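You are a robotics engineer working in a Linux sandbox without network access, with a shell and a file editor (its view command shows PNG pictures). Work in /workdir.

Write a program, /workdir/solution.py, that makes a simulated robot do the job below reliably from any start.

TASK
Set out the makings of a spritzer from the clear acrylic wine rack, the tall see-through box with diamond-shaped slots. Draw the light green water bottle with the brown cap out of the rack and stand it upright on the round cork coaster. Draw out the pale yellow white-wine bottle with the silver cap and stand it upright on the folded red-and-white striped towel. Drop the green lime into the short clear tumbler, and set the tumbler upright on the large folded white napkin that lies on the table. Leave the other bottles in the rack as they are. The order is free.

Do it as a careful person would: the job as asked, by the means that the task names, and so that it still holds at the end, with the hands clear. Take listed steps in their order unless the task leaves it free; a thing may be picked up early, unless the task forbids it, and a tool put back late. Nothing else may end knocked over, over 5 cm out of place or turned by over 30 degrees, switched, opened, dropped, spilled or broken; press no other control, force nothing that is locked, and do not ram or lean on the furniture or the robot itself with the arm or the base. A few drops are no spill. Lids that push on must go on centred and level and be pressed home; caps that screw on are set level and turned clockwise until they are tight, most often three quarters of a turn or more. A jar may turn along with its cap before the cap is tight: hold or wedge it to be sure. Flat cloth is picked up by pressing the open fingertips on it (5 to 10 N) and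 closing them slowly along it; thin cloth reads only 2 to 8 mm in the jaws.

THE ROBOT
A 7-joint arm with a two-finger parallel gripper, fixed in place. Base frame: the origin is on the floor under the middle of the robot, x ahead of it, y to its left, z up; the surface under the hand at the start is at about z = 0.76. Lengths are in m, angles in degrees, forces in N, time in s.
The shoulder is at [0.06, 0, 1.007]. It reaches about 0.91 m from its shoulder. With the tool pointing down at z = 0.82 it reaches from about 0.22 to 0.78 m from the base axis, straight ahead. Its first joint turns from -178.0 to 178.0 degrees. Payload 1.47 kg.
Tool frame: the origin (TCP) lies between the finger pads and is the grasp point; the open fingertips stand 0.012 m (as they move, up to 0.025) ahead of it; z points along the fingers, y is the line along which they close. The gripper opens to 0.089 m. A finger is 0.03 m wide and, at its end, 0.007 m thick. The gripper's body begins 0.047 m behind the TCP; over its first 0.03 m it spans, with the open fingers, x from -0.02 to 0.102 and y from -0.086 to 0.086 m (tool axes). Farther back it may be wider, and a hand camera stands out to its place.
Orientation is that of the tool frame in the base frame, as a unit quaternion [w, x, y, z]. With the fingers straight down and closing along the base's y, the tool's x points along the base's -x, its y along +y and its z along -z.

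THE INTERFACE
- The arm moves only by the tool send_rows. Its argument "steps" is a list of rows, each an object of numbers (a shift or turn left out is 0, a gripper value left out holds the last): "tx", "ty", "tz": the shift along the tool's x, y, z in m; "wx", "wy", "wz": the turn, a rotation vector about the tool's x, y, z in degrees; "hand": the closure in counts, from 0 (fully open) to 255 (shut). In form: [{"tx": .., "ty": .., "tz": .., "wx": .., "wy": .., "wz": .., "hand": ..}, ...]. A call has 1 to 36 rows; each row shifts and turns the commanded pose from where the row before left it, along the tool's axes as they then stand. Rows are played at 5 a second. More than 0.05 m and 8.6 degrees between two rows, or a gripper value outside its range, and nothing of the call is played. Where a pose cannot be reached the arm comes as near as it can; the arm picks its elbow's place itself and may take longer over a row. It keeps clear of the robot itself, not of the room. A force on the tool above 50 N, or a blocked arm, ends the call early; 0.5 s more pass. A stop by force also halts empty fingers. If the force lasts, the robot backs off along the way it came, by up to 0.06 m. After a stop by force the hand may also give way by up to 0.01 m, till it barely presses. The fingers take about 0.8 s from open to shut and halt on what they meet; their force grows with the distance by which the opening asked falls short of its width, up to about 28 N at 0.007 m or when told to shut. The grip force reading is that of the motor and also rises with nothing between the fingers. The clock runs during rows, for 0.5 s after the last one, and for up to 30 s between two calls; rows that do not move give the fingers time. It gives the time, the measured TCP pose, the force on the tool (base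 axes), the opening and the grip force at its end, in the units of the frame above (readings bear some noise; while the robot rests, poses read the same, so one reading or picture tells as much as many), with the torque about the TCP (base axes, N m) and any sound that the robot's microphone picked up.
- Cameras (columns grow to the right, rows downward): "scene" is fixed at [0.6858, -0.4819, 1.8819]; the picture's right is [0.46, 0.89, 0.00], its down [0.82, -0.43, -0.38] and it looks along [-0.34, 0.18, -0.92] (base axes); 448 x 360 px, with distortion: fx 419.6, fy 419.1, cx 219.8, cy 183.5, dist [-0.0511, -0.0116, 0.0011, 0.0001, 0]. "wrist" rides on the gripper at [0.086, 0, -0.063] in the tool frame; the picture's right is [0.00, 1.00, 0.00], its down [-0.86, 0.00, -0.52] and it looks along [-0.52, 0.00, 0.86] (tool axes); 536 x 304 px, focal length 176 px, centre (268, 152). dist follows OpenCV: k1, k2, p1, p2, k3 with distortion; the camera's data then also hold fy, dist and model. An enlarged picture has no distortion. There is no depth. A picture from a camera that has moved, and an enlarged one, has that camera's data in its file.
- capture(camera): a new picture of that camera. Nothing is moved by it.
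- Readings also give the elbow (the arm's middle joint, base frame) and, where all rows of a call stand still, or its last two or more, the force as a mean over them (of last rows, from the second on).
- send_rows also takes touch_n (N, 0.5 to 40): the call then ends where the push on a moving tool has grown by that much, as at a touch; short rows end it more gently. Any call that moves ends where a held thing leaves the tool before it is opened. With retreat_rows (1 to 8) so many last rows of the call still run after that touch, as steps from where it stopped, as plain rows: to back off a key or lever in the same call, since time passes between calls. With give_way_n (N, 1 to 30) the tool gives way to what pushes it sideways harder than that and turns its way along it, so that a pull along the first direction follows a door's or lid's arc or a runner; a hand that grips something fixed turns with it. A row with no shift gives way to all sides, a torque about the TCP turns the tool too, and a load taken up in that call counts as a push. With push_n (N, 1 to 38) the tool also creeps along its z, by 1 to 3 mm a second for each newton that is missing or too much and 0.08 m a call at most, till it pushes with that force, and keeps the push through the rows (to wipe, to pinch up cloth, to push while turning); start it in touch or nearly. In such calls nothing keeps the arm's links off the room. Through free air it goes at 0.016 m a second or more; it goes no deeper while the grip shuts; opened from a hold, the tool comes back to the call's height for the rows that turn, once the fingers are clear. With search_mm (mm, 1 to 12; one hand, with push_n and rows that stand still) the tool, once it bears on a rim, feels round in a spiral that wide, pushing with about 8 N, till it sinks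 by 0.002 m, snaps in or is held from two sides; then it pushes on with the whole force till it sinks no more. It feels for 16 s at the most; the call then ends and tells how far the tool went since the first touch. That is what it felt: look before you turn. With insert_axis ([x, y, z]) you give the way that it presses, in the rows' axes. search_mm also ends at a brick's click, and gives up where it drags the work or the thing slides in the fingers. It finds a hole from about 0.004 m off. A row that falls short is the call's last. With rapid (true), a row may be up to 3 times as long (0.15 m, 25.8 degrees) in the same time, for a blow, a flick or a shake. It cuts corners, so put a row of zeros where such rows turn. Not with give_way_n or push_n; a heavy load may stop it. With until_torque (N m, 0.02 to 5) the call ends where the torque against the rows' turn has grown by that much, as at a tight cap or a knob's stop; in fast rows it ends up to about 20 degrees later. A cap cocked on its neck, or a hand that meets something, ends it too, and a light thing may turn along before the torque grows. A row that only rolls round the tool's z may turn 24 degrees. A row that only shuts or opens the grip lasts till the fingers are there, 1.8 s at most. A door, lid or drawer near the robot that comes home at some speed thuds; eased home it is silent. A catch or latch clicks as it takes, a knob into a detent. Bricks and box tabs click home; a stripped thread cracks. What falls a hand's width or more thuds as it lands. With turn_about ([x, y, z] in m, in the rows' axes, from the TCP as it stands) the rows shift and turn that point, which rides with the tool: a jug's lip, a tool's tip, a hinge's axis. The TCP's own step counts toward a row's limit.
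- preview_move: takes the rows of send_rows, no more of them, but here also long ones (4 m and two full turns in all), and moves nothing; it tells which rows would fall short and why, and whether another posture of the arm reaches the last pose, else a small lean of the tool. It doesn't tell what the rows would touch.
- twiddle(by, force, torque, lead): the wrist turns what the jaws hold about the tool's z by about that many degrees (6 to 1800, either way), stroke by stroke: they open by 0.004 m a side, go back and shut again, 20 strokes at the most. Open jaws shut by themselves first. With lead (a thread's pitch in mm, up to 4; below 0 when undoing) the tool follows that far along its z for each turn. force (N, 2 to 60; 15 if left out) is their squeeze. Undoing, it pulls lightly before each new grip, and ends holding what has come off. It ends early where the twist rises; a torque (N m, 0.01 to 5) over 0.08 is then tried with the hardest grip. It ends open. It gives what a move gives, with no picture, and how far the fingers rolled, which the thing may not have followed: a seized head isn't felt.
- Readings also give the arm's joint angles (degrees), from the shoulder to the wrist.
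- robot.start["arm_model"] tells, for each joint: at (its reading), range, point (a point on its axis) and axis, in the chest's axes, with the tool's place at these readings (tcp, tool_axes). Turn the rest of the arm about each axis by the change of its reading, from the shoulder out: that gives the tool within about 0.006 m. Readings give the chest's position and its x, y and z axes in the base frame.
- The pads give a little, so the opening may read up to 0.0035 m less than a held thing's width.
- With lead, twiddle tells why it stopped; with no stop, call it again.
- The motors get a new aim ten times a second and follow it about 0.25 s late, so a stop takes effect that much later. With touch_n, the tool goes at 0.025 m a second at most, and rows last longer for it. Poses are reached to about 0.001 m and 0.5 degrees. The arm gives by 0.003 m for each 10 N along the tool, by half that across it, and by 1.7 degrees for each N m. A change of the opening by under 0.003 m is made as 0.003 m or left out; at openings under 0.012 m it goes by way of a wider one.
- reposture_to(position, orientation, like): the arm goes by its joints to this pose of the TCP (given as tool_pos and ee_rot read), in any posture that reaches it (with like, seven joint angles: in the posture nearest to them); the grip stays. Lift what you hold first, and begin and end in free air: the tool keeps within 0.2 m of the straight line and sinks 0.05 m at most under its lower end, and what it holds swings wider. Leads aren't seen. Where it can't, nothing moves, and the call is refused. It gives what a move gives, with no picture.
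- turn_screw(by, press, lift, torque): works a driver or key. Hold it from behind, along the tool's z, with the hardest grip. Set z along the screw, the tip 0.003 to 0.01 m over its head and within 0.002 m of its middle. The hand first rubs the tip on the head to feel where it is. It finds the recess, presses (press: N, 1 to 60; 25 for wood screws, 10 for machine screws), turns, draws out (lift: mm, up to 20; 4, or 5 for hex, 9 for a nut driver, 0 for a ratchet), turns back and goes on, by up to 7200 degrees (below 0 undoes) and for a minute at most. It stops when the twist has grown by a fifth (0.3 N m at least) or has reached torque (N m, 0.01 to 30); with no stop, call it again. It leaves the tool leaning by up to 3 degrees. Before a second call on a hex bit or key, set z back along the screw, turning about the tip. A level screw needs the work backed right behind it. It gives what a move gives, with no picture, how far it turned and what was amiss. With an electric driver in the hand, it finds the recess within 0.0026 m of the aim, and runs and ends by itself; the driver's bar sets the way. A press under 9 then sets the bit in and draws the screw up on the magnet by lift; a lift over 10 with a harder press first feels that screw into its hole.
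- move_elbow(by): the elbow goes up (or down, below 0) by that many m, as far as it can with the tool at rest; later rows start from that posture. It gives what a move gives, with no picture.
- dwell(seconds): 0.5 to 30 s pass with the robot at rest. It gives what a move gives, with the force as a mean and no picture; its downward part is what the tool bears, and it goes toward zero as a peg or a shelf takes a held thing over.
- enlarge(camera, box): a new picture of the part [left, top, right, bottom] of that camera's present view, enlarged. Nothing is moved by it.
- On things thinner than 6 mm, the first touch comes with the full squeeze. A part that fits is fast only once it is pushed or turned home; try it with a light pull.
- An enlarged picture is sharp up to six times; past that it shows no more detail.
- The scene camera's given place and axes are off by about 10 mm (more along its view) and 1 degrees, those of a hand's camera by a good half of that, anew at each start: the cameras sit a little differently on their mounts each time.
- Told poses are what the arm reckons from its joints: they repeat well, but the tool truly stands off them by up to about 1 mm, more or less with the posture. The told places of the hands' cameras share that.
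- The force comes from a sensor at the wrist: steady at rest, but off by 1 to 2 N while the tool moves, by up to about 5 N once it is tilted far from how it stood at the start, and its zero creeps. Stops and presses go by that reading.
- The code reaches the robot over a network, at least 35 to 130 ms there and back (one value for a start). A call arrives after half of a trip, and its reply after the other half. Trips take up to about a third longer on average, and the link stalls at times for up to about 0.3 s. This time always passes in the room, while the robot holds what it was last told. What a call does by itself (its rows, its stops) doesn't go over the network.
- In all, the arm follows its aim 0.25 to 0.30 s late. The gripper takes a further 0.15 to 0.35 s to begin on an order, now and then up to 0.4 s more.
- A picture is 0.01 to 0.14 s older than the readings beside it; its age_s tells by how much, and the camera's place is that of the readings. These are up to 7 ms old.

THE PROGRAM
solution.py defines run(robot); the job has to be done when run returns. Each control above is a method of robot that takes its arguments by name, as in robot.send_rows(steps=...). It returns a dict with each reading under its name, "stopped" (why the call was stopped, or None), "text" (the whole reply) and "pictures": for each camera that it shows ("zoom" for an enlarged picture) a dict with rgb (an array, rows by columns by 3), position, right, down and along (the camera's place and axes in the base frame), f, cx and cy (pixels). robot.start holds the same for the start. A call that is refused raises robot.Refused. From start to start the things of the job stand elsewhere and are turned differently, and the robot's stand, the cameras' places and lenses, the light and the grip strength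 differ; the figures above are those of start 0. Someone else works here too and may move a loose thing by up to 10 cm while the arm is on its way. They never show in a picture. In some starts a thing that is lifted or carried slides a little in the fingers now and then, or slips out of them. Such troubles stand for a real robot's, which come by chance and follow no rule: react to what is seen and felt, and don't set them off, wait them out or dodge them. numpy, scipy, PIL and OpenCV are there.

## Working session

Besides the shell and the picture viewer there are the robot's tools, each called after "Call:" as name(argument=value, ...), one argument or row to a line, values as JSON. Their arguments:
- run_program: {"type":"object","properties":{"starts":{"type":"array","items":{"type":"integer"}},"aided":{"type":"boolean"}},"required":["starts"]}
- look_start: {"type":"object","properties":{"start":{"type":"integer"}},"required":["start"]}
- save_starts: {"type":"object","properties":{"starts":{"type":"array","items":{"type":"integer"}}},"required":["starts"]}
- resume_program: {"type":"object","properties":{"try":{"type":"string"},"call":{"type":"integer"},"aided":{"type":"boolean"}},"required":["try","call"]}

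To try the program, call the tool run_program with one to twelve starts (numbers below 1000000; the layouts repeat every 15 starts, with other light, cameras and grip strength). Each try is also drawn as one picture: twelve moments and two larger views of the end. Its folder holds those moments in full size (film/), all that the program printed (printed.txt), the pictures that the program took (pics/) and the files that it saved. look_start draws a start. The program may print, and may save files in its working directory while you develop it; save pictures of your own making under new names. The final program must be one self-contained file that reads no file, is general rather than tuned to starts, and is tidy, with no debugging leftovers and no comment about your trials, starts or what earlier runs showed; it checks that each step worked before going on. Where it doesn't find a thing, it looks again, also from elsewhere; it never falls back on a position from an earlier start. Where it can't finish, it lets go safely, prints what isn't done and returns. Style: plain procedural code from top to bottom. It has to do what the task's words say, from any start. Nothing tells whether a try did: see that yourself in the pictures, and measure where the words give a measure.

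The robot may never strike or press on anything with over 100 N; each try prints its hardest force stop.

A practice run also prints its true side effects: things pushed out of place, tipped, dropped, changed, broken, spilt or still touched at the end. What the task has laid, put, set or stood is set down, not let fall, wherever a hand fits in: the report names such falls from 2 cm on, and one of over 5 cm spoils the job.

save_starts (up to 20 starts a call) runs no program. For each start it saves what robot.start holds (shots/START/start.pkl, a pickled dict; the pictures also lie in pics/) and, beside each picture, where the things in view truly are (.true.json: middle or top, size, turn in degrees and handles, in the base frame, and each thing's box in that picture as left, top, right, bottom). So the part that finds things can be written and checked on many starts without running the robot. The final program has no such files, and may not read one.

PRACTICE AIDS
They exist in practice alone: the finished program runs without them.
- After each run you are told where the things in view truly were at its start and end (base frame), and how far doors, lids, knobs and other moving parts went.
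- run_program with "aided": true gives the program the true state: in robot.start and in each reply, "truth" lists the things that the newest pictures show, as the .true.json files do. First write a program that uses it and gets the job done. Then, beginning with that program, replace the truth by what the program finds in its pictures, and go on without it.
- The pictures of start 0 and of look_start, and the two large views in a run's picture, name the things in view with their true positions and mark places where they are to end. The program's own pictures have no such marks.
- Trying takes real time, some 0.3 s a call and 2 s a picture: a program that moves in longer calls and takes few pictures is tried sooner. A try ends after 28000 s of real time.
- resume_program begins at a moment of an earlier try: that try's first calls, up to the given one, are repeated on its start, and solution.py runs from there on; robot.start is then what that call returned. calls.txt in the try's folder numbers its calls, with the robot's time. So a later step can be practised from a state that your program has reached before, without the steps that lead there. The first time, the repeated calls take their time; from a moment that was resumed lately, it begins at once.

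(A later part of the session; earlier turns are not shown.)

View /workdir/tmp/cmp.png

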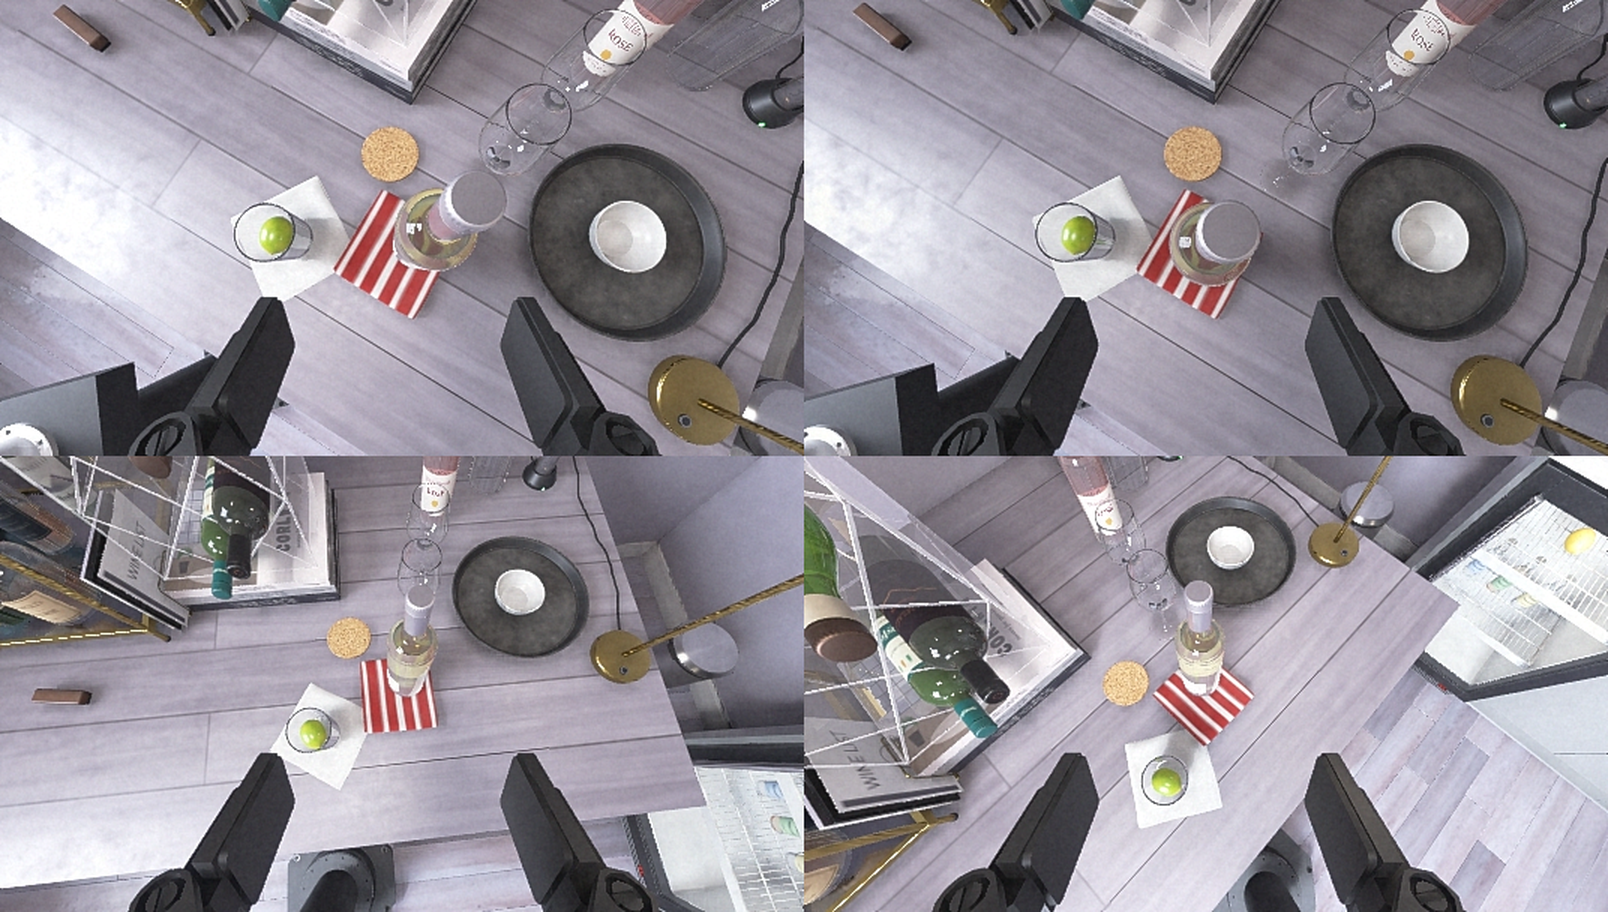

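```bash
cd /workdir && ls -d runs/04[5-9]* runs/05*; for d in runs/04[5-9]* runs/05*; do echo $d; cat $d/printed.txt | cut -c1-330; ls $d/pics; done; sed -n 55,72p runs/044_start20018/calls.txt | tr '\n' ';'; sed -n 1,138p src/p5_steps.py
```

```text
runs/045_start20018
runs/046_start20018
runs/047_start20018
runs/048_start20018
runs/049_start20018
runs/050_start20018
runs/051_start20018
runs/045_start20018
{'time': 174.9, 'tool_pos': [0.2301, -0.6591, 1.0663], 'ee_rot': [0.041, 0.938, -0.122, 0.323], 'contact_force': [-0.7, -0.9, -13.3], 'wrist_torque': [0.08, -0.15, 0.13], 'gripper_width': 0.0284, 'gripper_force': 28.4}
white wine bottle [0.234, -0.661, 0.951] 0
screw cap [0.234, -0.66, 1.096] 0
092_wrist.json
092_wrist.png
runs/046_start20018
{'time': 168.4, 'tool_pos': [0.4283, -0.3303, 1.2155], 'ee_rot': [-0.125, 0.873, 0.362, 0.301], 'contact_force': [-0.2, -0.2, -12.2], 'wrist_torque': [-0.03, -0.01, 0.01], 'gripper_width': 0.0288, 'gripper_force': 28.4}
white wine bottle [0.43, -0.327, 1.103] 1
screw cap [0.432, -0.329, 1.248] 1
090_wrist.json
090_wrist.png
runs/047_start20018
{'time': 160.5, 'tool_pos': [0.5622, -0.4635, 1.3076], 'ee_rot': [0.248, 0.744, 0.453, 0.424], 'contact_force': [-1.3, -0.8, -13.3], 'wrist_torque': [0.92, 0.7, 0.13], 'gripper_width': 0.03, 'gripper_force': 28.2}
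white wine bottle [0.624, -0.517, 1.23] 46
089_wrist.json
089_wrist.png
runs/048_start20018
{'time': 186.6, 'tool_pos': [0.2289, -0.6624, 1.045], 'ee_rot': [0.043, 0.936, -0.122, 0.327], 'contact_force': [-0.9, -2.3, -0.6], 'wrist_torque': [0.14, -0.28, 0.13], 'gripper_width': 0.0284, 'gripper_force': 27.9}
white wine bottle [0.234, -0.664, 0.931] 0
screw cap [0.233, -0.664, 1.076] 0
103_wrist.json
103_wrist.png
runs/049_start20018
{'time': 189.6, 'tool_pos': [0.2304, -0.6634, 1.0411], 'ee_rot': [0.045, 0.936, -0.122, 0.327], 'contact_force': [-1.0, -2.3, 0.3], 'wrist_torque': [-0.14, -0.19, 0.04], 'gripper_width': 0.0368, 'gripper_force': 1.4}
white wine bottle [0.234, -0.667, 0.929] 1
screw cap [0.233, -0.67, 1.074] 1
106_wrist.json
106_wrist.png
runs/050_start20018
{'time': 194.2, 'tool_pos': [0.2302, -0.6634, 1.0368], 'ee_rot': [0.044, 0.937, -0.122, 0.326], 'contact_force': [-0.8, -0.9, -1.3], 'wrist_torque': [0.08, -0.18, 0.13], 'gripper_width': 0.0888, 'gripper_force': 0.0}
white wine bottle [0.229, -0.669, 0.926] 3
screw cap [0.224, -0.674, 1.071] 3
110_wrist.json
110_wrist.png
runs/051_start20018
{'time': 196.1, 'tool_pos': [0.1823, -0.6501, 1.0996], 'ee_rot': [0.045, 0.936, -0.122, 0.326], 'contact_force': [-0.7, -1.1, -1.7], 'wrist_torque': [0.1, -0.21, 0.14], 'gripper_width': 0.0888, 'gripper_force': 0.1}
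white wine bottle [0.229, -0.669, 0.926] 3
screw cap [0.224, -0.674, 1.071] 3
112_wrist.json
112_wrist.png
55 123.2 s send_rows;56 124.5 s send_rows;57 126.3 s send_rows;58 128.2 s send_rows;59 128.3 s capture;60 138.2 s send_rows;61 144.5 s send_rows;62 144.6 s capture;63 145.7 s send_rows;64 145.8 s capture;65 149.5 s send_rows;66 151.9 s send_rows;67 160.5 s send_rows;68 168.4 s send_rows;69 174.9 s send_rows;70 175.1 s capture;71 177.4 s send_rows;72 178.7 s send_rows;

# ---------------------------------------------------------------- handling

def require(job, name):
    if not search(job, name):
        raise Setback(f"the {name} is nowhere to be seen")


def same_grip(job, name, chosen):
    """The chosen grip, for the place where the thing was seen last."""
    return min(possible_grips(job, name), key=lambda grip: np.linalg.norm(grip["pose"][1] - chosen["pose"][1]))


def stays(job, name, within):
    """Look at a thing again, and tell whether it still is where it was."""
    last = job["seen"][name]["at"]
    return look_again(job, name) and np.linalg.norm(job["seen"][name]["at"] - last) < within


def approach(job, name):
    """Bring the open hand close before a thing, following it if it is moved. Returns the grip."""
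    for _ in range(5):
        planned = job["seen"][name]["at"]
        grip, way = plan_fetch(job, name)
        travel(job, way)
        if not look_again(job, name):
            require(job, name)
        elif np.linalg.norm(job["seen"][name]["at"] - planned) < 0.015:
            grip = same_grip(job, name, grip)
            move(job, (grip["pose"][0] - grip["inward"] * 0.075, grip["pose"][1]))
            if stays(job, name, 0.006):
                return same_grip(job, name, grip)
            move(job, grip["ready"])
            look_again(job, name)
    raise Setback(f"the {name} doesn't stay where it is seen")


def withdraw(job, name, inward):
    """Open the jaws, leave a thing the way the hand came, and see where it is now."""
    job["held"] = None
    set_jaws(job, OPEN)
    position, axes = job["pose"]
    move(job, (position - inward * 0.1, axes))
    if racked(job, name) or not look_again(job, name):
        require(job, name)


def released(job):
    """Note that the held thing now stands under the tool."""
    name, foot = job["held"], ground(job, job["pose"][0])
    if name == "tumbler" and in_place(job, "lime"):
        job["seen"]["lime"]["at"] = foot
    job["seen"][name] = {"at": foot + UP * THINGS[name]["height"] * (name in BOTTLES), "along": -UP, "angle": 0.0}
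    job["held"] = None


def carry_along(job, path, step=0.02, swing=rad(5)):
    """Run a path with a thing in the jaws, and go on where it has merely shifted in them.

    Returns whether the thing is still held."""
    for _ in range(10):
        stopped = run_path(job, dense(job["pose"], path, step, swing))
        if job["reply"]["gripper_width"] < THINGS[job["held"]]["width"][0] - 0.008:
            return False
        if not stopped:
            return True
        if "left the tool" not in stopped:
            break
        path = path[progress(job, path):]
    raise Setback(f"the arm was stopped while it carried the {job['held']}")


def carry(job, path):
    """Carry the held thing over the table. If it slips out, rise clear of it and see where it is."""
    name = job["held"]
    if not carry_along(job, path):
        released(job)
        move(job, raised(job["pose"], 0.04))
        withdraw(job, name, job["pose"][1][:, 2])
        raise Setback(f"the {name} slipped out of the jaws")


def pick_up(job, name):
    """Grip a thing and lift it or draw it out. Returns the grip."""
    grip = approach(job, name)
    before = grip["pose"][0] - grip["inward"] * 0.065, grip["pose"][1]
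    run_path(job, [before] + line(before, grip["pose"], 0.005), touch_n=4)
    narrowest, widest = THINGS[name]["width"]
    if np.linalg.norm(job["pose"][0] - grip["pose"][0]) > 0.005 or not narrowest < set_jaws(job, SHUT) < widest:
        withdraw(job, name, grip["inward"])
        raise Setback(f"the jaws missed the {name}")
    job["held"] = name
    try:
        if carry_along(job, grip["lift"], 0.01, rad(2.5)):
            return grip
    except Setback:
        path = [grip["pose"]] + grip["lift"]
        run_path(job, dense(job["pose"], path[progress(job, path)::-1], 0.01, rad(2.5)))
    withdraw(job, name, grip["inward"])
    raise Setback(f"the {name} didn't come along")


def bring(job, name, grip):
    """Carry the held thing to a little above its goal, with a look at the goal as late as it shows."""
    goal = THINGS[name]["goal"]
    for _ in range(4):
        grades, (path,) = plan_carry(job, name, grip, job["q"][None], job["pose"], goal_spot(job, name))
        if grades[0] <= 0:
            raise Setback(f"the arm has no way to take the {name} to the {goal}")
        sight = np.array([in_sight(job, pose, goal) for pose in path])
        last = np.flatnonzero(sight >= min(0.65, sight.max()))[-1]
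        log('carry', grades, last, sight[::3], sight[last])
        carry(job, path[:last + 1])
        planned = job["seen"][goal]["at"]
        if not look_again(job, goal) and sight[last] > 0.6:
            carry(job, [raised(job["pose"], 0.06)])
            if not look_again(job, goal):
                job["missing"].add(goal)
                raise Setback(f"the {goal} is gone")
        elif apart(job["seen"][goal]["at"], planned) < 0.012:
            end = goal_spot(job, name) + UP * (grip["over"] + HOVER), path[-1][1]
            return carry(job, path[last + 1:-1] + [end])
    raise Setback(f"the {goal} doesn't stay where it is seen")


def lower(job, depth):
    """Lower the held thing by depth at most, till it stands with its whole weight. Returns whether it does."""
    weight, hanging, lowest = THINGS[job["held"]]["weight"], rest(job), raised(job["pose"], -depth)
    while job["pose"][0][2] > lowest[0][2] + 0.002 and move(job, lowest, 0.003, touch_n=3):
        for _ in range(8):
            pressed = rest(job) - hanging
            if pressed > weight:
                return True
            move(job, raised(job["pose"], -0.0012 - 0.00015 * (weight - pressed)))
    return False
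```

```bash
cd /workdir && python3 -c "
from PIL import Image
a=[Image.open(p).convert('RGB') for p in ['runs/044_start20018/pics/090_wrist.png','runs/045_start20018/pics/092_wrist.png']]
W,H=a[0].size
im=Image.new('RGB',(2*W,H))
for i,x in enumerate(a): im.paste(x,((i%2)*W,(i//2)*H))
im.resize((3*W,int(1.5*H)),Image.LANCZOS).save('tmp/cmp.png')"; ls runs/044_start20018 runs/044_start20018/film
```

```text
runs/044_start20018:
calls.txt
film
film.png
pics
printed.txt
solution.py

runs/044_start20018/film:
00_0s.png
01_27s.png
02_46s.png
03_66s.png
04_88s.png
05_113s.png
06_126s.png
07_161s.png
08_196s.png
09_233s.png
10_276s.png
11_309s.png
```

View /workdir/tmp/cmp.png

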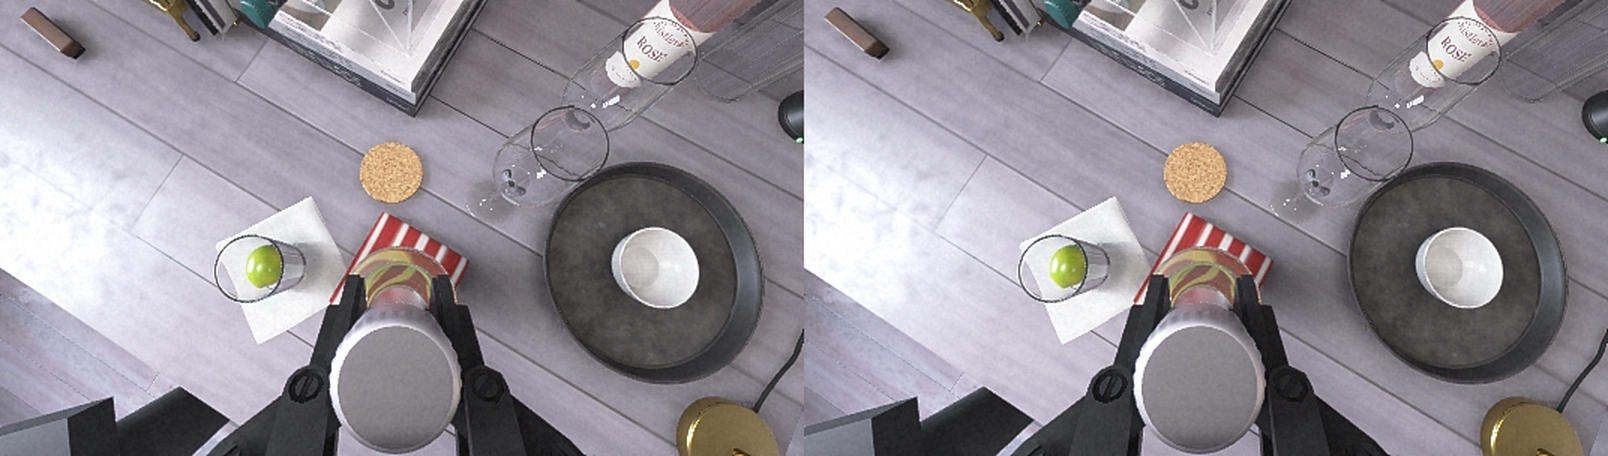

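Call:
run_program(
  starts=[30008,30023,30038,30053,30068,30083,30098,30113,30128,30143,30158,30173],
)

```text
start 30008: the program ran to its end; ended at 249 s after 107 calls; force stops 0; side effects: none; picture: runs/052_start30008/film.png
truly, at the start (base frame, m): mineral water bottle middle [0.613, -0.725, 1.128], turned 45.0 degrees; coaster middle [0.4, -0.69, 0.763], turned -93.0 degrees; lime middle [0.438, -0.273, 0.783], turned -24.0 degrees; tumbler middle [0.674, -0.118, 0.806], turned 116.0 degrees; folded napkin middle [0.296, -0.497, 0.763], turned -77.0 degrees; white wine bottle middle [0.722, -0.618, 1.128], turned 45.0 degrees; folded tea towel middle [0.231, -0.66, 0.772], turned -135.0 degrees
truly, at the end (base frame, m): mineral water bottle middle [0.394, -0.684, 0.906], turned 67.0 degrees; coaster middle [0.402, -0.69, 0.763], turned -93.0 degrees; lime middle [0.296, -0.503, 0.802], turned -22.0 degrees; tumbler middle [0.298, -0.496, 0.812], turned 117.0 degrees; folded napkin middle [0.296, -0.497, 0.763], turned -77.0 degrees; white wine bottle middle [0.225, -0.658, 0.927], turned -14.0 degrees; folded tea towel middle [0.232, -0.66, 0.77], turned -135.0 degrees; screw cap middle [0.22, -0.663, 1.071], turned -14.0 degrees; screw cap middle [0.394, -0.684, 1.04], turned 67.0 degrees; foil capsule middle [0.523, -0.635, 0.979], turned 45.0 degrees; wine glass middle [0.318, -0.827, 0.862], turned -135.0 degrees; screw cap middle [0.578, -0.582, 0.9], turned 45.0 degrees; cocktail napkin middle [0.65, -0.765, 1.321], its own corners [[0.648, -0.692, 1.319], [0.646, -0.692, 1.32], [0.646, -0.694, 1.32], [0.649, -0.694, 1.321]], 26% lying open; black-labelled wine bottle middle [0.612, -0.724, 0.979], turned 45.0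 degrees; marble board middle [0.692, -0.724, 1.312], turned -133.0 degrees; acrylic wine rack middle [0.703, -0.706, 1.072], turned -135.0 degrees

start 30023: the program ran to its end; ended at 272 s after 118 calls; force stops 0; side effects: none; picture: runs/052_start30023/film.png
truly, at the start (base frame, m): mineral water bottle middle [0.613, -0.725, 1.128], turned 45.0 degrees; coaster middle [0.4, -0.69, 0.763], turned -93.0 degrees; lime middle [0.438, -0.273, 0.783], turned -24.0 degrees; tumbler middle [0.674, -0.118, 0.806], turned 116.0 degrees; folded napkin middle [0.296, -0.497, 0.763], turned -77.0 degrees; white wine bottle middle [0.722, -0.618, 1.128], turned 45.0 degrees; folded tea towel middle [0.231, -0.66, 0.772], turned -135.0 degrees
truly, at the end (base frame, m): mineral water bottle middle [0.4, -0.692, 0.906], turned 85.0 degrees; coaster middle [0.4, -0.689, 0.763], turned -93.0 degrees; lime middle [0.305, -0.496, 0.803], turned -75.0 degrees; tumbler middle [0.297, -0.498, 0.812], turned 121.0 degrees; folded napkin middle [0.296, -0.497, 0.763], turned -77.0 degrees; white wine bottle middle [0.232, -0.663, 0.927], turned -90.0 degrees; folded tea towel middle [0.231, -0.66, 0.77], turned -135.0 degrees; screw cap middle [0.229, -0.668, 1.071], turned -90.0 degrees; screw cap middle [0.4, -0.692, 1.04], turned 85.0 degrees; foil capsule middle [0.523, -0.635, 0.979], turned 45.0 degrees; wine glass middle [0.318, -0.827, 0.862], turned -135.0 degrees; screw cap middle [0.578, -0.582, 0.9], turned 45.0 degrees; marble board middle [0.692, -0.724, 1.312], turned -133.0 degrees; black-labelled wine bottle middle [0.612, -0.724, 0.979], turned 45.0 degrees; acrylic wine rack middle [0.703, -0.706, 1.072], turned -135.0 degrees
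Setback: the tumbler didn't come along.

start 30038: the program ran to its end; ended at 237 s after 107 calls; force stops 0; side effects: none; picture: runs/052_start30038/film.png
truly, at the start (base frame, m): mineral water bottle middle [0.613, -0.725, 1.128], turned 45.0 degrees; coaster middle [0.4, -0.69, 0.763], turned -93.0 degrees; lime middle [0.438, -0.273, 0.783], turned -24.0 degrees; tumbler middle [0.674, -0.118, 0.806], turned 116.0 degrees; folded napkin middle [0.296, -0.497, 0.763], turned -77.0 degrees; white wine bottle middle [0.722, -0.618, 1.128], turned 45.0 degrees; folded tea towel middle [0.231, -0.66, 0.772], turned -135.0 degrees; screw cap middle [0.62, -0.516, 1.127], turned 45.0 degrees; screw cap middle [0.518, -0.63, 1.127], turned 45.0 degrees; foil capsule middle [0.523, -0.635, 0.979], turned 45.0 degrees; screw cap middle [0.579, -0.582, 0.9], turned 45.0 degrees
truly, at the end (base frame, m): mineral water bottle middle [0.394, -0.689, 0.906], turned 84.0 degrees; coaster middle [0.402, -0.69, 0.763], turned -93.0 degrees; lime middle [0.299, -0.488, 0.803], turned -31.0 degrees; tumbler middle [0.296, -0.496, 0.812], turned 116.0 degrees; folded napkin middle [0.296, -0.497, 0.763], turned -77.0 degrees; white wine bottle middle [0.23, -0.667, 0.926], turned -18.0 degrees; folded tea towel middle [0.231, -0.659, 0.77], turned -135.0 degrees; screw cap middle [0.225, -0.672, 1.071], turned -18.0 degrees; screw cap middle [0.394, -0.689, 1.04], turned 84.0 degrees; foil capsule middle [0.523, -0.635, 0.979], turned 45.0 degrees; wine glass middle [0.318, -0.827, 0.862], turned -135.0 degrees; screw cap middle [0.578, -0.582, 0.9], turned 45.0 degrees; marble board middle [0.692, -0.724, 1.312], turned -133.0 degrees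; black-labelled wine bottle middle [0.612, -0.724, 0.979], turned 45.0 degrees; acrylic wine rack middle [0.703, -0.706, 1.072], turned -135.0 degrees

start 30053: the program ran to its end; ended at 259 s after 109 calls; force stops 0; side effects: none; picture: runs/052_start30053/film.png
truly, at the start (base frame, m): mineral water bottle middle [0.613, -0.725, 1.128], turned 45.0 degrees; coaster middle [0.4, -0.69, 0.763], turned -93.0 degrees; lime middle [0.438, -0.273, 0.783], turned -25.0 degrees; tumbler middle [0.674, -0.118, 0.806], turned 116.0 degrees; folded napkin middle [0.296, -0.497, 0.763], turned -77.0 degrees; white wine bottle middle [0.722, -0.618, 1.128], turned 45.0 degrees; folded tea towel middle [0.231, -0.66, 0.772], turned -135.0 degrees
truly, at the end (base frame, m): mineral water bottle middle [0.408, -0.695, 0.906], turned 87.0 degrees; coaster middle [0.399, -0.69, 0.763], turned -94.0 degrees; lime middle [0.292, -0.504, 0.802], turned -12.0 degrees; tumbler middle [0.295, -0.497, 0.812], turned 116.0 degrees; folded napkin middle [0.296, -0.497, 0.763], turned -77.0 degrees; white wine bottle middle [0.223, -0.666, 0.926], turned -15.0 degrees; folded tea towel middle [0.231, -0.659, 0.77], turned -135.0 degrees; screw cap middle [0.218, -0.671, 1.071], turned -15.0 degrees; screw cap middle [0.408, -0.695, 1.04], turned 87.0 degrees; foil capsule middle [0.523, -0.635, 0.979], turned 45.0 degrees; wine glass middle [0.318, -0.827, 0.862], turned -135.0 degrees; screw cap middle [0.578, -0.582, 0.9], turned 45.0 degrees; cocktail napkin middle [0.65, -0.765, 1.321], its own corners [[0.648, -0.692, 1.319], [0.646, -0.692, 1.32], [0.646, -0.694, 1.32], [0.649, -0.694, 1.321]], 26% lying open; marble board middle [0.692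, -0.724, 1.312], turned -133.0 degrees; black-labelled wine bottle middle [0.612, -0.724, 0.979], turned 45.0 degrees; acrylic wine rack middle [0.702, -0.707, 1.072], turned -135.0 degrees

start 30068: the program ran to its end; ended at 254 s after 109 calls; force stops 0; side effects: none; picture: runs/052_start30068/film.png
truly, at the start (base frame, m): mineral water bottle middle [0.613, -0.725, 1.128], turned 45.0 degrees; coaster middle [0.4, -0.69, 0.763], turned -93.0 degrees; lime middle [0.438, -0.273, 0.783], turned -24.0 degrees; tumbler middle [0.674, -0.118, 0.806], turned 116.0 degrees; folded napkin middle [0.296, -0.497, 0.763], turned -77.0 degrees; white wine bottle middle [0.722, -0.618, 1.128], turned 45.0 degrees; folded tea towel middle [0.231, -0.66, 0.772], turned -135.0 degrees; screw cap middle [0.62, -0.516, 1.127], turned 45.0 degrees; screw cap middle [0.518, -0.63, 1.127], turned 45.0 degrees; foil capsule middle [0.523, -0.635, 0.979], turned 45.0 degrees; screw cap middle [0.579, -0.582, 0.9], turned 45.0 degrees
truly, at the end (base frame, m): mineral water bottle middle [0.402, -0.698, 0.906], turned 87.0 degrees; coaster middle [0.4, -0.69, 0.763], turned -93.0 degrees; lime middle [0.295, -0.492, 0.803], turned -29.0 degrees; tumbler middle [0.297, -0.497, 0.812], turned 116.0 degrees; folded napkin middle [0.296, -0.497, 0.763], turned -77.0 degrees; white wine bottle middle [0.229, -0.66, 0.927], turned -21.0 degrees; folded tea towel middle [0.231, -0.66, 0.77], turned -135.0 degrees; screw cap middle [0.225, -0.665, 1.071], turned -21.0 degrees; screw cap middle [0.402, -0.698, 1.04], turned 87.0 degrees; foil capsule middle [0.523, -0.635, 0.979], turned 45.0 degrees; wine glass middle [0.318, -0.827, 0.862], turned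 -135.0 degrees; screw cap middle [0.578, -0.582, 0.9], turned 45.0 degrees; cocktail napkin middle [0.65, -0.765, 1.321], its own corners [[0.648, -0.692, 1.319], [0.646, -0.692, 1.32], [0.646, -0.694, 1.32], [0.649, -0.694, 1.321]], 26% lying open; black-labelled wine bottle middle [0.612, -0.724, 0.979], turned 45.0 degrees; marble board middle [0.692, -0.724, 1.312], turned -133.0 degrees; acrylic wine rack middle [0.703, -0.706, 1.072], turned -135.0 degrees

start 30083: the program ran to its end; ended at 270 s after 113 calls; force stops 0; side effects: none; picture: runs/052_start30083/film.png
truly, at the start (base frame, m): mineral water bottle middle [0.613, -0.725, 1.128], turned 45.0 degrees; coaster middle [0.4, -0.69, 0.763], turned -93.0 degrees; lime middle [0.438, -0.273, 0.783], turned -24.0 degrees; tumbler middle [0.674, -0.118, 0.806], turned 116.0 degrees; folded napkin middle [0.296, -0.497, 0.763], turned -77.0 degrees; white wine bottle middle [0.722, -0.618, 1.128], turned 45.0 degrees; folded tea towel middle [0.231, -0.66, 0.772], turned -135.0 degrees
truly, at the end (base frame, m): mineral water bottle middle [0.392, -0.686, 0.906], turned 66.0 degrees; coaster middle [0.402, -0.69, 0.763], turned -93.0 degrees; lime middle [0.29, -0.504, 0.803], turned 129.0 degrees; tumbler middle [0.297, -0.497, 0.812], turned 116.0 degrees; folded napkin middle [0.296, -0.497, 0.763], turned -77.0 degrees; white wine bottle middle [0.233, -0.666, 0.926], turned -15.0 degrees; folded tea towel middle [0.231, -0.659, 0.77], turned -135.0 degrees; screw cap middle [0.23, -0.671, 1.071], turned -15.0 degrees; screw cap middle [0.392, -0.686, 1.04], turned 66.0 degrees; foil capsule middle [0.523, -0.635, 0.979], turned 45.0 degrees; wine glass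 middle [0.318, -0.827, 0.862], turned -135.0 degrees; screw cap middle [0.578, -0.582, 0.9], turned 45.0 degrees; cocktail napkin middle [0.65, -0.765, 1.321], its own corners [[0.648, -0.692, 1.319], [0.646, -0.692, 1.32], [0.646, -0.694, 1.32], [0.649, -0.694, 1.321]], 26% lying open; black-labelled wine bottle middle [0.612, -0.724, 0.979], turned 45.0 degrees; marble board middle [0.692, -0.724, 1.312], turned -133.0 degrees; acrylic wine rack middle [0.703, -0.706, 1.072], turned -135.0 degrees
truly, parts that move: power and volume knob turns from 0 (shut) to 240 (open) degrees: 0 at the start, 0 to 0 on the way, 0 at the end; speed knob turns from 0 (shut) to 60 (open) degrees: 60 at the start, 60 to 60 on the way, 60 at the end

start 30098: the program ran to its end; ended at 251 s after 109 calls; force stops 0; side effects: none; picture: runs/052_start30098/film.png
truly, at the start (base frame, m): mineral water bottle middle [0.613, -0.725, 1.128], turned 45.0 degrees; coaster middle [0.4, -0.69, 0.763], turned -93.0 degrees; lime middle [0.438, -0.273, 0.783], turned -24.0 degrees; tumbler middle [0.674, -0.118, 0.806], turned 116.0 degrees; folded napkin middle [0.296, -0.497, 0.763], turned -77.0 degrees; white wine bottle middle [0.722, -0.618, 1.128], turned 45.0 degrees; folded tea towel middle [0.231, -0.66, 0.772], turned -135.0 degrees; screw cap middle [0.518, -0.63, 1.127], turned 45.0 degrees; foil capsule middle [0.523, -0.635, 0.979], turned 45.0 degrees; screw cap middle [0.62, -0.516, 1.127], turned 45.0 degrees; screw cap middle [0.579, -0.582, 0.9], turned 45.0 degrees
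truly, at the end (base frame, m): mineral water bottle middle [0.402, -0.699, 0.906], turned 86.0 degrees; coaster middle [0.4, -0.69, 0.763], turned -93.0 degrees; lime middle [0.293, -0.496, 0.802], turned -22.0 degrees; tumbler middle [0.296, -0.497, 0.812], turned 116.0 degrees; folded napkin middle [0.296, -0.497, 0.763], turned -77.0 degrees; white wine bottle middle [0.225, -0.665, 0.926], turned -15.0 degrees; folded tea towel middle [0.231, -0.659, 0.77], turned -135.0 degrees; screw cap middle [0.22, -0.67, 1.071], turned -15.0 degrees; screw cap middle [0.402, -0.699, 1.04], turned 86.0 degrees; foil capsule middle [0.523, -0.635, 0.979], turned 45.0 degrees; wine glass middle [0.318, -0.827, 0.862], turned -135.0 degrees; screw cap middle [0.578, -0.582, 0.9], turned 45.0 degrees; cocktail napkin middle [0.65, -0.765, 1.321], its own corners [[0.648, -0.692, 1.319], [0.646, -0.692, 1.32], [0.646, -0.694, 1.32], [0.649, -0.694, 1.321]], 26% lying open; marble board middle [0.692, -0.724, 1.312], turned -133.0 degrees; black-labelled wine bottle middle [0.612, -0.724, 0.979], turned 45.0 degrees; acrylic wine rack middle [0.703, -0.706, 1.072], turned -135.0 degrees

start 30113: the program ran to its end; ended at 258 s after 108 calls; force stops 0; side effects: none; picture: runs/052_start30113/film.png
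truly, at the start (base frame, m): mineral water bottle middle [0.613, -0.725, 1.128], turned 45.0 degrees; coaster middle [0.4, -0.69, 0.763], turned -93.0 degrees; lime middle [0.438, -0.273, 0.783], turned -24.0 degrees; tumbler middle [0.674, -0.118, 0.806], turned 116.0 degrees; folded napkin middle [0.296, -0.497, 0.763], turned -77.0 degrees; white wine bottle middle [0.722, -0.618, 1.128], turned 45.0 degrees; folded tea towel middle [0.231, -0.66, 0.772], turned -135.0 degrees
truly, at the end (base frame, m): mineral water bottle middle [0.401, -0.691, 0.906], turned 86.0 degrees; coaster middle [0.4, -0.69, 0.763], turned -93.0 degrees; lime middle [0.296, -0.501, 0.802], turned 35.0 degrees; tumbler middle [0.296, -0.496, 0.812], turned 116.0 degrees; folded napkin middle [0.296, -0.497, 0.763], turned -77.0 degrees; white wine bottle middle [0.228, -0.664, 0.926], turned -23.0 degrees; folded tea towel middle [0.231, -0.659, 0.77], turned -135.0 degrees; screw cap middle [0.223, -0.67, 1.071], turned -23.0 degrees; screw cap middle [0.401, -0.691, 1.04], turned 86.0 degrees; foil capsule middle [0.523, -0.635, 0.979], turned 45.0 degrees; wine glass middle [0.318, -0.827, 0.862], turned -135.0 degrees; screw cap middle [0.578, -0.582, 0.9], turned 45.0 degrees; cocktail napkin middle [0.65, -0.765, 1.321], its own corners [[0.648, -0.692, 1.319], [0.646, -0.692, 1.32], [0.646, -0.694, 1.32], [0.649, -0.694, 1.321]], 26% lying open; black-labelled wine bottle middle [0.612, -0.724, 0.979], turned 45.0 degrees; marble board middle [0.692, -0.724, 1.312], turned -133.0 degrees; acrylic wine rack middle [0.703, -0.706, 1.072], turned -135.0 degrees
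truly, parts that move: power and volume knob turns from 0 (shut) to 240 (open) degrees: 0 at the start, 0 to 0 on the way, 0 at the end

start 30128: the program ran to its end; ended at 261 s after 109 calls; force stops 0; side effects: none; picture: runs/052_start30128/film.png
truly, at the start (base frame, m): mineral water bottle middle [0.613, -0.725, 1.128], turned 45.0 degrees; coaster middle [0.4, -0.69, 0.763], turned -93.0 degrees; lime middle [0.438, -0.273, 0.783], turned -24.0 degrees; tumbler middle [0.674, -0.118, 0.806], turned 116.0 degrees; folded napkin middle [0.296, -0.497, 0.763], turned -77.0 degrees; white wine bottle middle [0.722, -0.618, 1.128], turned 45.0 degrees; folded tea towel middle [0.231, -0.66, 0.772], turned -135.0 degrees
truly, at the end (base frame, m): mineral water bottle middle [0.401, -0.693, 0.906], turned 65.0 degrees; coaster middle [0.401, -0.689, 0.763], turned -93.0 degrees; lime middle [0.293, -0.503, 0.803], turned 144.0 degrees; tumbler middle [0.296, -0.496, 0.812], turned 116.0 degrees; folded napkin middle [0.296, -0.497, 0.763], turned -77.0 degrees; white wine bottle middle [0.227, -0.664, 0.926], turned -17.0 degrees; folded tea towel middle [0.231, -0.659, 0.77], turned -135.0 degrees; screw cap middle [0.222, -0.669, 1.071], turned -17.0 degrees; screw cap middle [0.401, -0.694, 1.04], turned 65.0 degrees; foil capsule middle [0.523, -0.635, 0.979], turned 45.0 degrees; wine glass middle [0.318, -0.827, 0.862], turned -135.0 degrees; screw cap middle [0.578, -0.582, 0.9], turned 45.0 degrees; cocktail napkin middle [0.65, -0.765, 1.321], its own corners [[0.648, -0.692, 1.319], [0.646, -0.692, 1.32], [0.646, -0.694, 1.32], [0.649, -0.694, 1.321]], 26% lying open; black-labelled wine bottle middle [0.612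, -0.724, 0.979], turned 45.0 degrees; marble board middle [0.692, -0.724, 1.312], turned -133.0 degrees; acrylic wine rack middle [0.703, -0.706, 1.072], turned -135.0 degrees
truly, parts that move: power and volume knob turns from 0 (shut) to 240 (open) degrees: 0 at the start, 0 to 0 on the way, 0 at the end; speed knob turns from 0 (shut) to 60 (open) degrees: 60 at the start, 60 to 60 on the way, 60 at the end

start 30143: the program ran to its end; ended at 247 s after 110 calls; force stops 0; side effects: none; picture: runs/052_start30143/film.png
truly, at the start (base frame, m): mineral water bottle middle [0.613, -0.725, 1.128], turned 45.0 degrees; coaster middle [0.4, -0.69, 0.763], turned -93.0 degrees; lime middle [0.438, -0.273, 0.783], turned -24.0 degrees; tumbler middle [0.674, -0.118, 0.806], turned 116.0 degrees; folded napkin middle [0.296, -0.497, 0.763], turned -77.0 degrees; white wine bottle middle [0.722, -0.618, 1.128], turned 45.0 degrees; folded tea towel middle [0.231, -0.66, 0.772], turned -135.0 degrees; screw cap middle [0.518, -0.63, 1.127], turned 45.0 degrees; screw cap middle [0.62, -0.516, 1.127], turned 45.0 degrees; foil capsule middle [0.523, -0.635, 0.979], turned 45.0 degrees; screw cap middle [0.579, -0.582, 0.9], turned 45.0 degrees
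truly, at the end (base frame, m): mineral water bottle middle [0.392, -0.691, 0.906], turned 85.0 degrees; coaster middle [0.402, -0.69, 0.763], turned -93.0 degrees; lime middle [0.295, -0.499, 0.802], turned -25.0 degrees; tumbler middle [0.297, -0.498, 0.812], turned 116.0 degrees; folded napkin middle [0.296, -0.497, 0.763], turned -77.0 degrees; white wine bottle middle [0.232, -0.664, 0.926], turned -97.0 degrees; folded tea towel middle [0.231, -0.659, 0.77], turned -135.0 degrees; screw cap middle [0.228, -0.669, 1.071], turned -97.0 degrees; screw cap middle [0.392, -0.691, 1.04], turned 85.0 degrees; foil capsule middle [0.523, -0.635, 0.979], turned 45.0 degrees; wine glass middle [0.318, -0.827, 0.862], turned -135.0 degrees; screw cap middle [0.578, -0.582, 0.9], turned 45.0 degrees; cocktail napkin middle [0.65, -0.765, 1.321], its own corners [[0.648, -0.692, 1.319], [0.646, -0.692, 1.32], [0.646, -0.694, 1.32], [0.649, -0.694, 1.321]], 26% lying open; black-labelled wine bottle middle [0.612, -0.724, 0.979], turned 45.0 degrees; marble board middle [0.692, -0.724, 1.312], turned -133.0 degrees; acrylic wine rack middle [0.703, -0.706, 1.072], turned -135.0 degrees

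start 30158: the program ran to its end; ended at 253 s after 108 calls; force stops 0; side effects: none; picture: runs/052_start30158/film.png
truly, at the start (base frame, m): mineral water bottle middle [0.613, -0.725, 1.128], turned 45.0 degrees; coaster middle [0.4, -0.69, 0.763], turned -93.0 degrees; lime middle [0.438, -0.273, 0.783], turned -24.0 degrees; tumbler middle [0.674, -0.118, 0.806], turned 116.0 degrees; folded napkin middle [0.296, -0.497, 0.763], turned -77.0 degrees; white wine bottle middle [0.722, -0.618, 1.128], turned 45.0 degrees; folded tea towel middle [0.231, -0.66, 0.772], turned -135.0 degrees
truly, at the end (base frame, m): mineral water bottle middle [0.404, -0.707, 0.906], turned 84.0 degrees; coaster middle [0.401, -0.689, 0.763], turned -93.0 degrees; lime middle [0.296, -0.506, 0.802], turned -12.0 degrees; tumbler middle [0.299, -0.497, 0.812], turned 116.0 degrees; folded napkin middle [0.296, -0.497, 0.763], turned -77.0 degrees; white wine bottle middle [0.23, -0.666, 0.926], turned -19.0 degrees; folded tea towel middle [0.231, -0.659, 0.77], turned -135.0 degrees; screw cap middle [0.225, -0.671, 1.071], turned -19.0 degrees; screw cap middle [0.404, -0.708, 1.04], turned 84.0 degrees; foil capsule middle [0.523, -0.635, 0.979], turned 45.0 degrees; wine glass middle [0.318, -0.827, 0.862], turned -135.0 degrees; screw cap middle [0.578, -0.582, 0.9], turned 45.0 degrees; cocktail napkin middle [0.65, -0.765, 1.321], its own corners [[0.648, -0.692, 1.319], [0.646, -0.692, 1.32], [0.646, -0.694, 1.32], [0.649, -0.694, 1.321]], 26% lying open; black-labelled wine bottle middle [0.612, -0.724, 0.979], turned 45.0 degrees; marble board middle [0.692, -0.724, 1.312], turned -133.0 degrees; acrylic wine rack middle [0.703,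 -0.706, 1.072], turned -135.0 degrees
truly, parts that move: power and volume knob turns from 0 (shut) to 240 (open) degrees: 0 at the start, 0 to 0 on the way, 0 at the end; speed knob turns from 0 (shut) to 60 (open) degrees: 60 at the start, 60 to 60 on the way, 60 at the end

start 30173: the program ran to its end; ended at 264 s after 111 calls; force stops 0; side effects: none; picture: runs/052_start30173/film.png
truly, at the start (base frame, m): mineral water bottle middle [0.613, -0.725, 1.128], turned 45.0 degrees; coaster middle [0.4, -0.69, 0.763], turned -93.0 degrees; lime middle [0.438, -0.273, 0.783], turned -24.0 degrees; tumbler middle [0.674, -0.118, 0.806], turned 116.0 degrees; folded napkin middle [0.296, -0.497, 0.763], turned -77.0 degrees; white wine bottle middle [0.722, -0.618, 1.128], turned 45.0 degrees; folded tea towel middle [0.231, -0.66, 0.772], turned -135.0 degrees
truly, at the end (base frame, m): mineral water bottle middle [0.401, -0.692, 0.906], turned 57.0 degrees; coaster middle [0.4, -0.69, 0.763], turned -93.0 degrees; lime middle [0.294, -0.495, 0.803], turned -30.0 degrees; tumbler middle [0.296, -0.499, 0.812], turned 56.0 degrees; folded napkin middle [0.296, -0.497, 0.763], turned -77.0 degrees; white wine bottle middle [0.23, -0.664, 0.926], turned -17.0 degrees; folded tea towel middle [0.231, -0.659, 0.77], turned -135.0 degrees; screw cap middle [0.225, -0.67, 1.071], turned -17.0 degrees; screw cap middle [0.401, -0.692, 1.04], turned 57.0 degrees; foil capsule middle [0.523, -0.635, 0.979], turned 45.0 degrees; screw cap middle [0.578, -0.582, 0.9], turned 45.0 degrees; wine glass middle [0.318, -0.827, 0.862], turned -135.0 degrees; cocktail napkin middle [0.65, -0.765, 1.321], its own corners [[0.648, -0.692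, 1.319], [0.646, -0.692, 1.32], [0.646, -0.694, 1.32], [0.649, -0.694, 1.321]], 26% lying open; black-labelled wine bottle middle [0.612, -0.724, 0.979], turned 45.0 degrees; marble board middle [0.692, -0.724, 1.312], turned -133.0 degrees; acrylic wine rack middle [0.703, -0.706, 1.072], turned -135.0 degrees
```

View /workdir/runs/052_start30023/film.png

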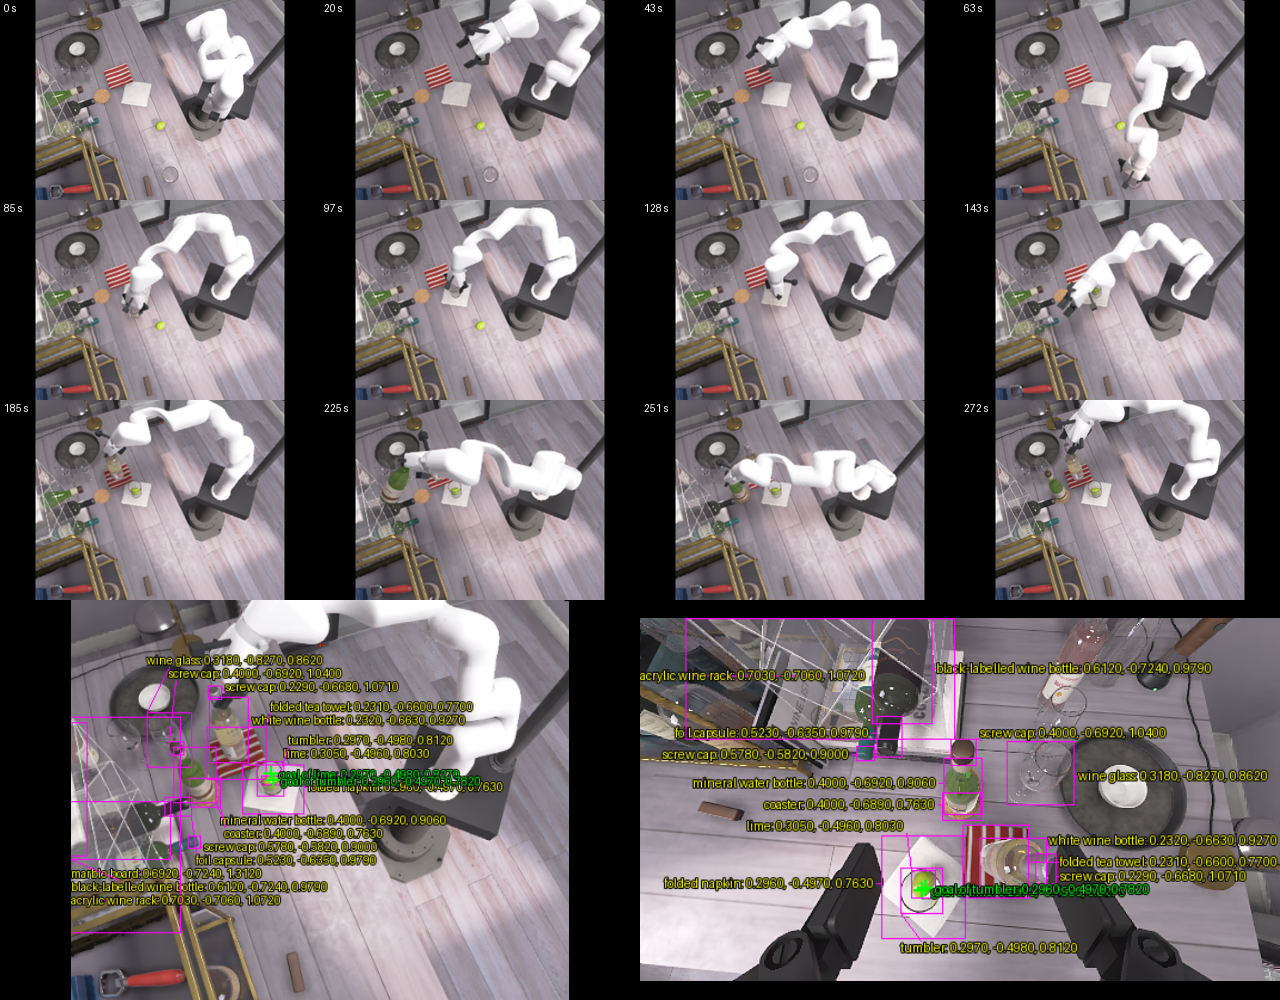

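```bash
cd /workdir && md5sum solution.py runs/052_start30023/solution.py runs/044_start20018/solution.py && python3 -m py_compile solution.py && wc -l solution.py && grep -nE "open\(|truth|pickle|DBG|log\(|trace\(|imwrite|\.save\(|sleep" solution.py; grep -n "^import\|^from" solution.py; grep -n "print(" solution.py; for d in runs/043_* runs/044_* runs/052_*; do [ -s $d/printed.txt ] && echo "$d: $(tr '\n' ' ' < $d/printed.txt)"; done
```

```text
e4d815cc8c3ba3d0e7b3f9a0cddfa649  solution.py
e4d815cc8c3ba3d0e7b3f9a0cddfa649  runs/052_start30023/solution.py
e4d815cc8c3ba3d0e7b3f9a0cddfa649  runs/044_start20018/solution.py
1368 solution.py
475:    red, green, blue = np.moveaxis(np.log((rgb + 4.0) / (table + 4)), -1, 0)
477:            "white": np.clip(np.log(255 / table[1]), 0.2, 0.4)}
3:from contextlib import suppress
4:from itertools import chain, product
6:import cv2
7:import numpy as np
8:from scipy import ndimage
9:from scipy.optimize import least_squares
10:from scipy.spatial.transform import Rotation
899:            print(f"Setback: {trouble}.")
1360:                        print(f"Setback: {trouble}.")
1365:        print(f"Given up: {trouble}.")
1368:            print(f"Not done: the {name} is not at the {THINGS[name]['goal']}.")
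runs/044_start20018: Setback: the tumbler slipped out of the jaws. Setback: the white-wine bottle ended beside its place. 
runs/052_start30023: Setback: the tumbler didn't come along. 
```

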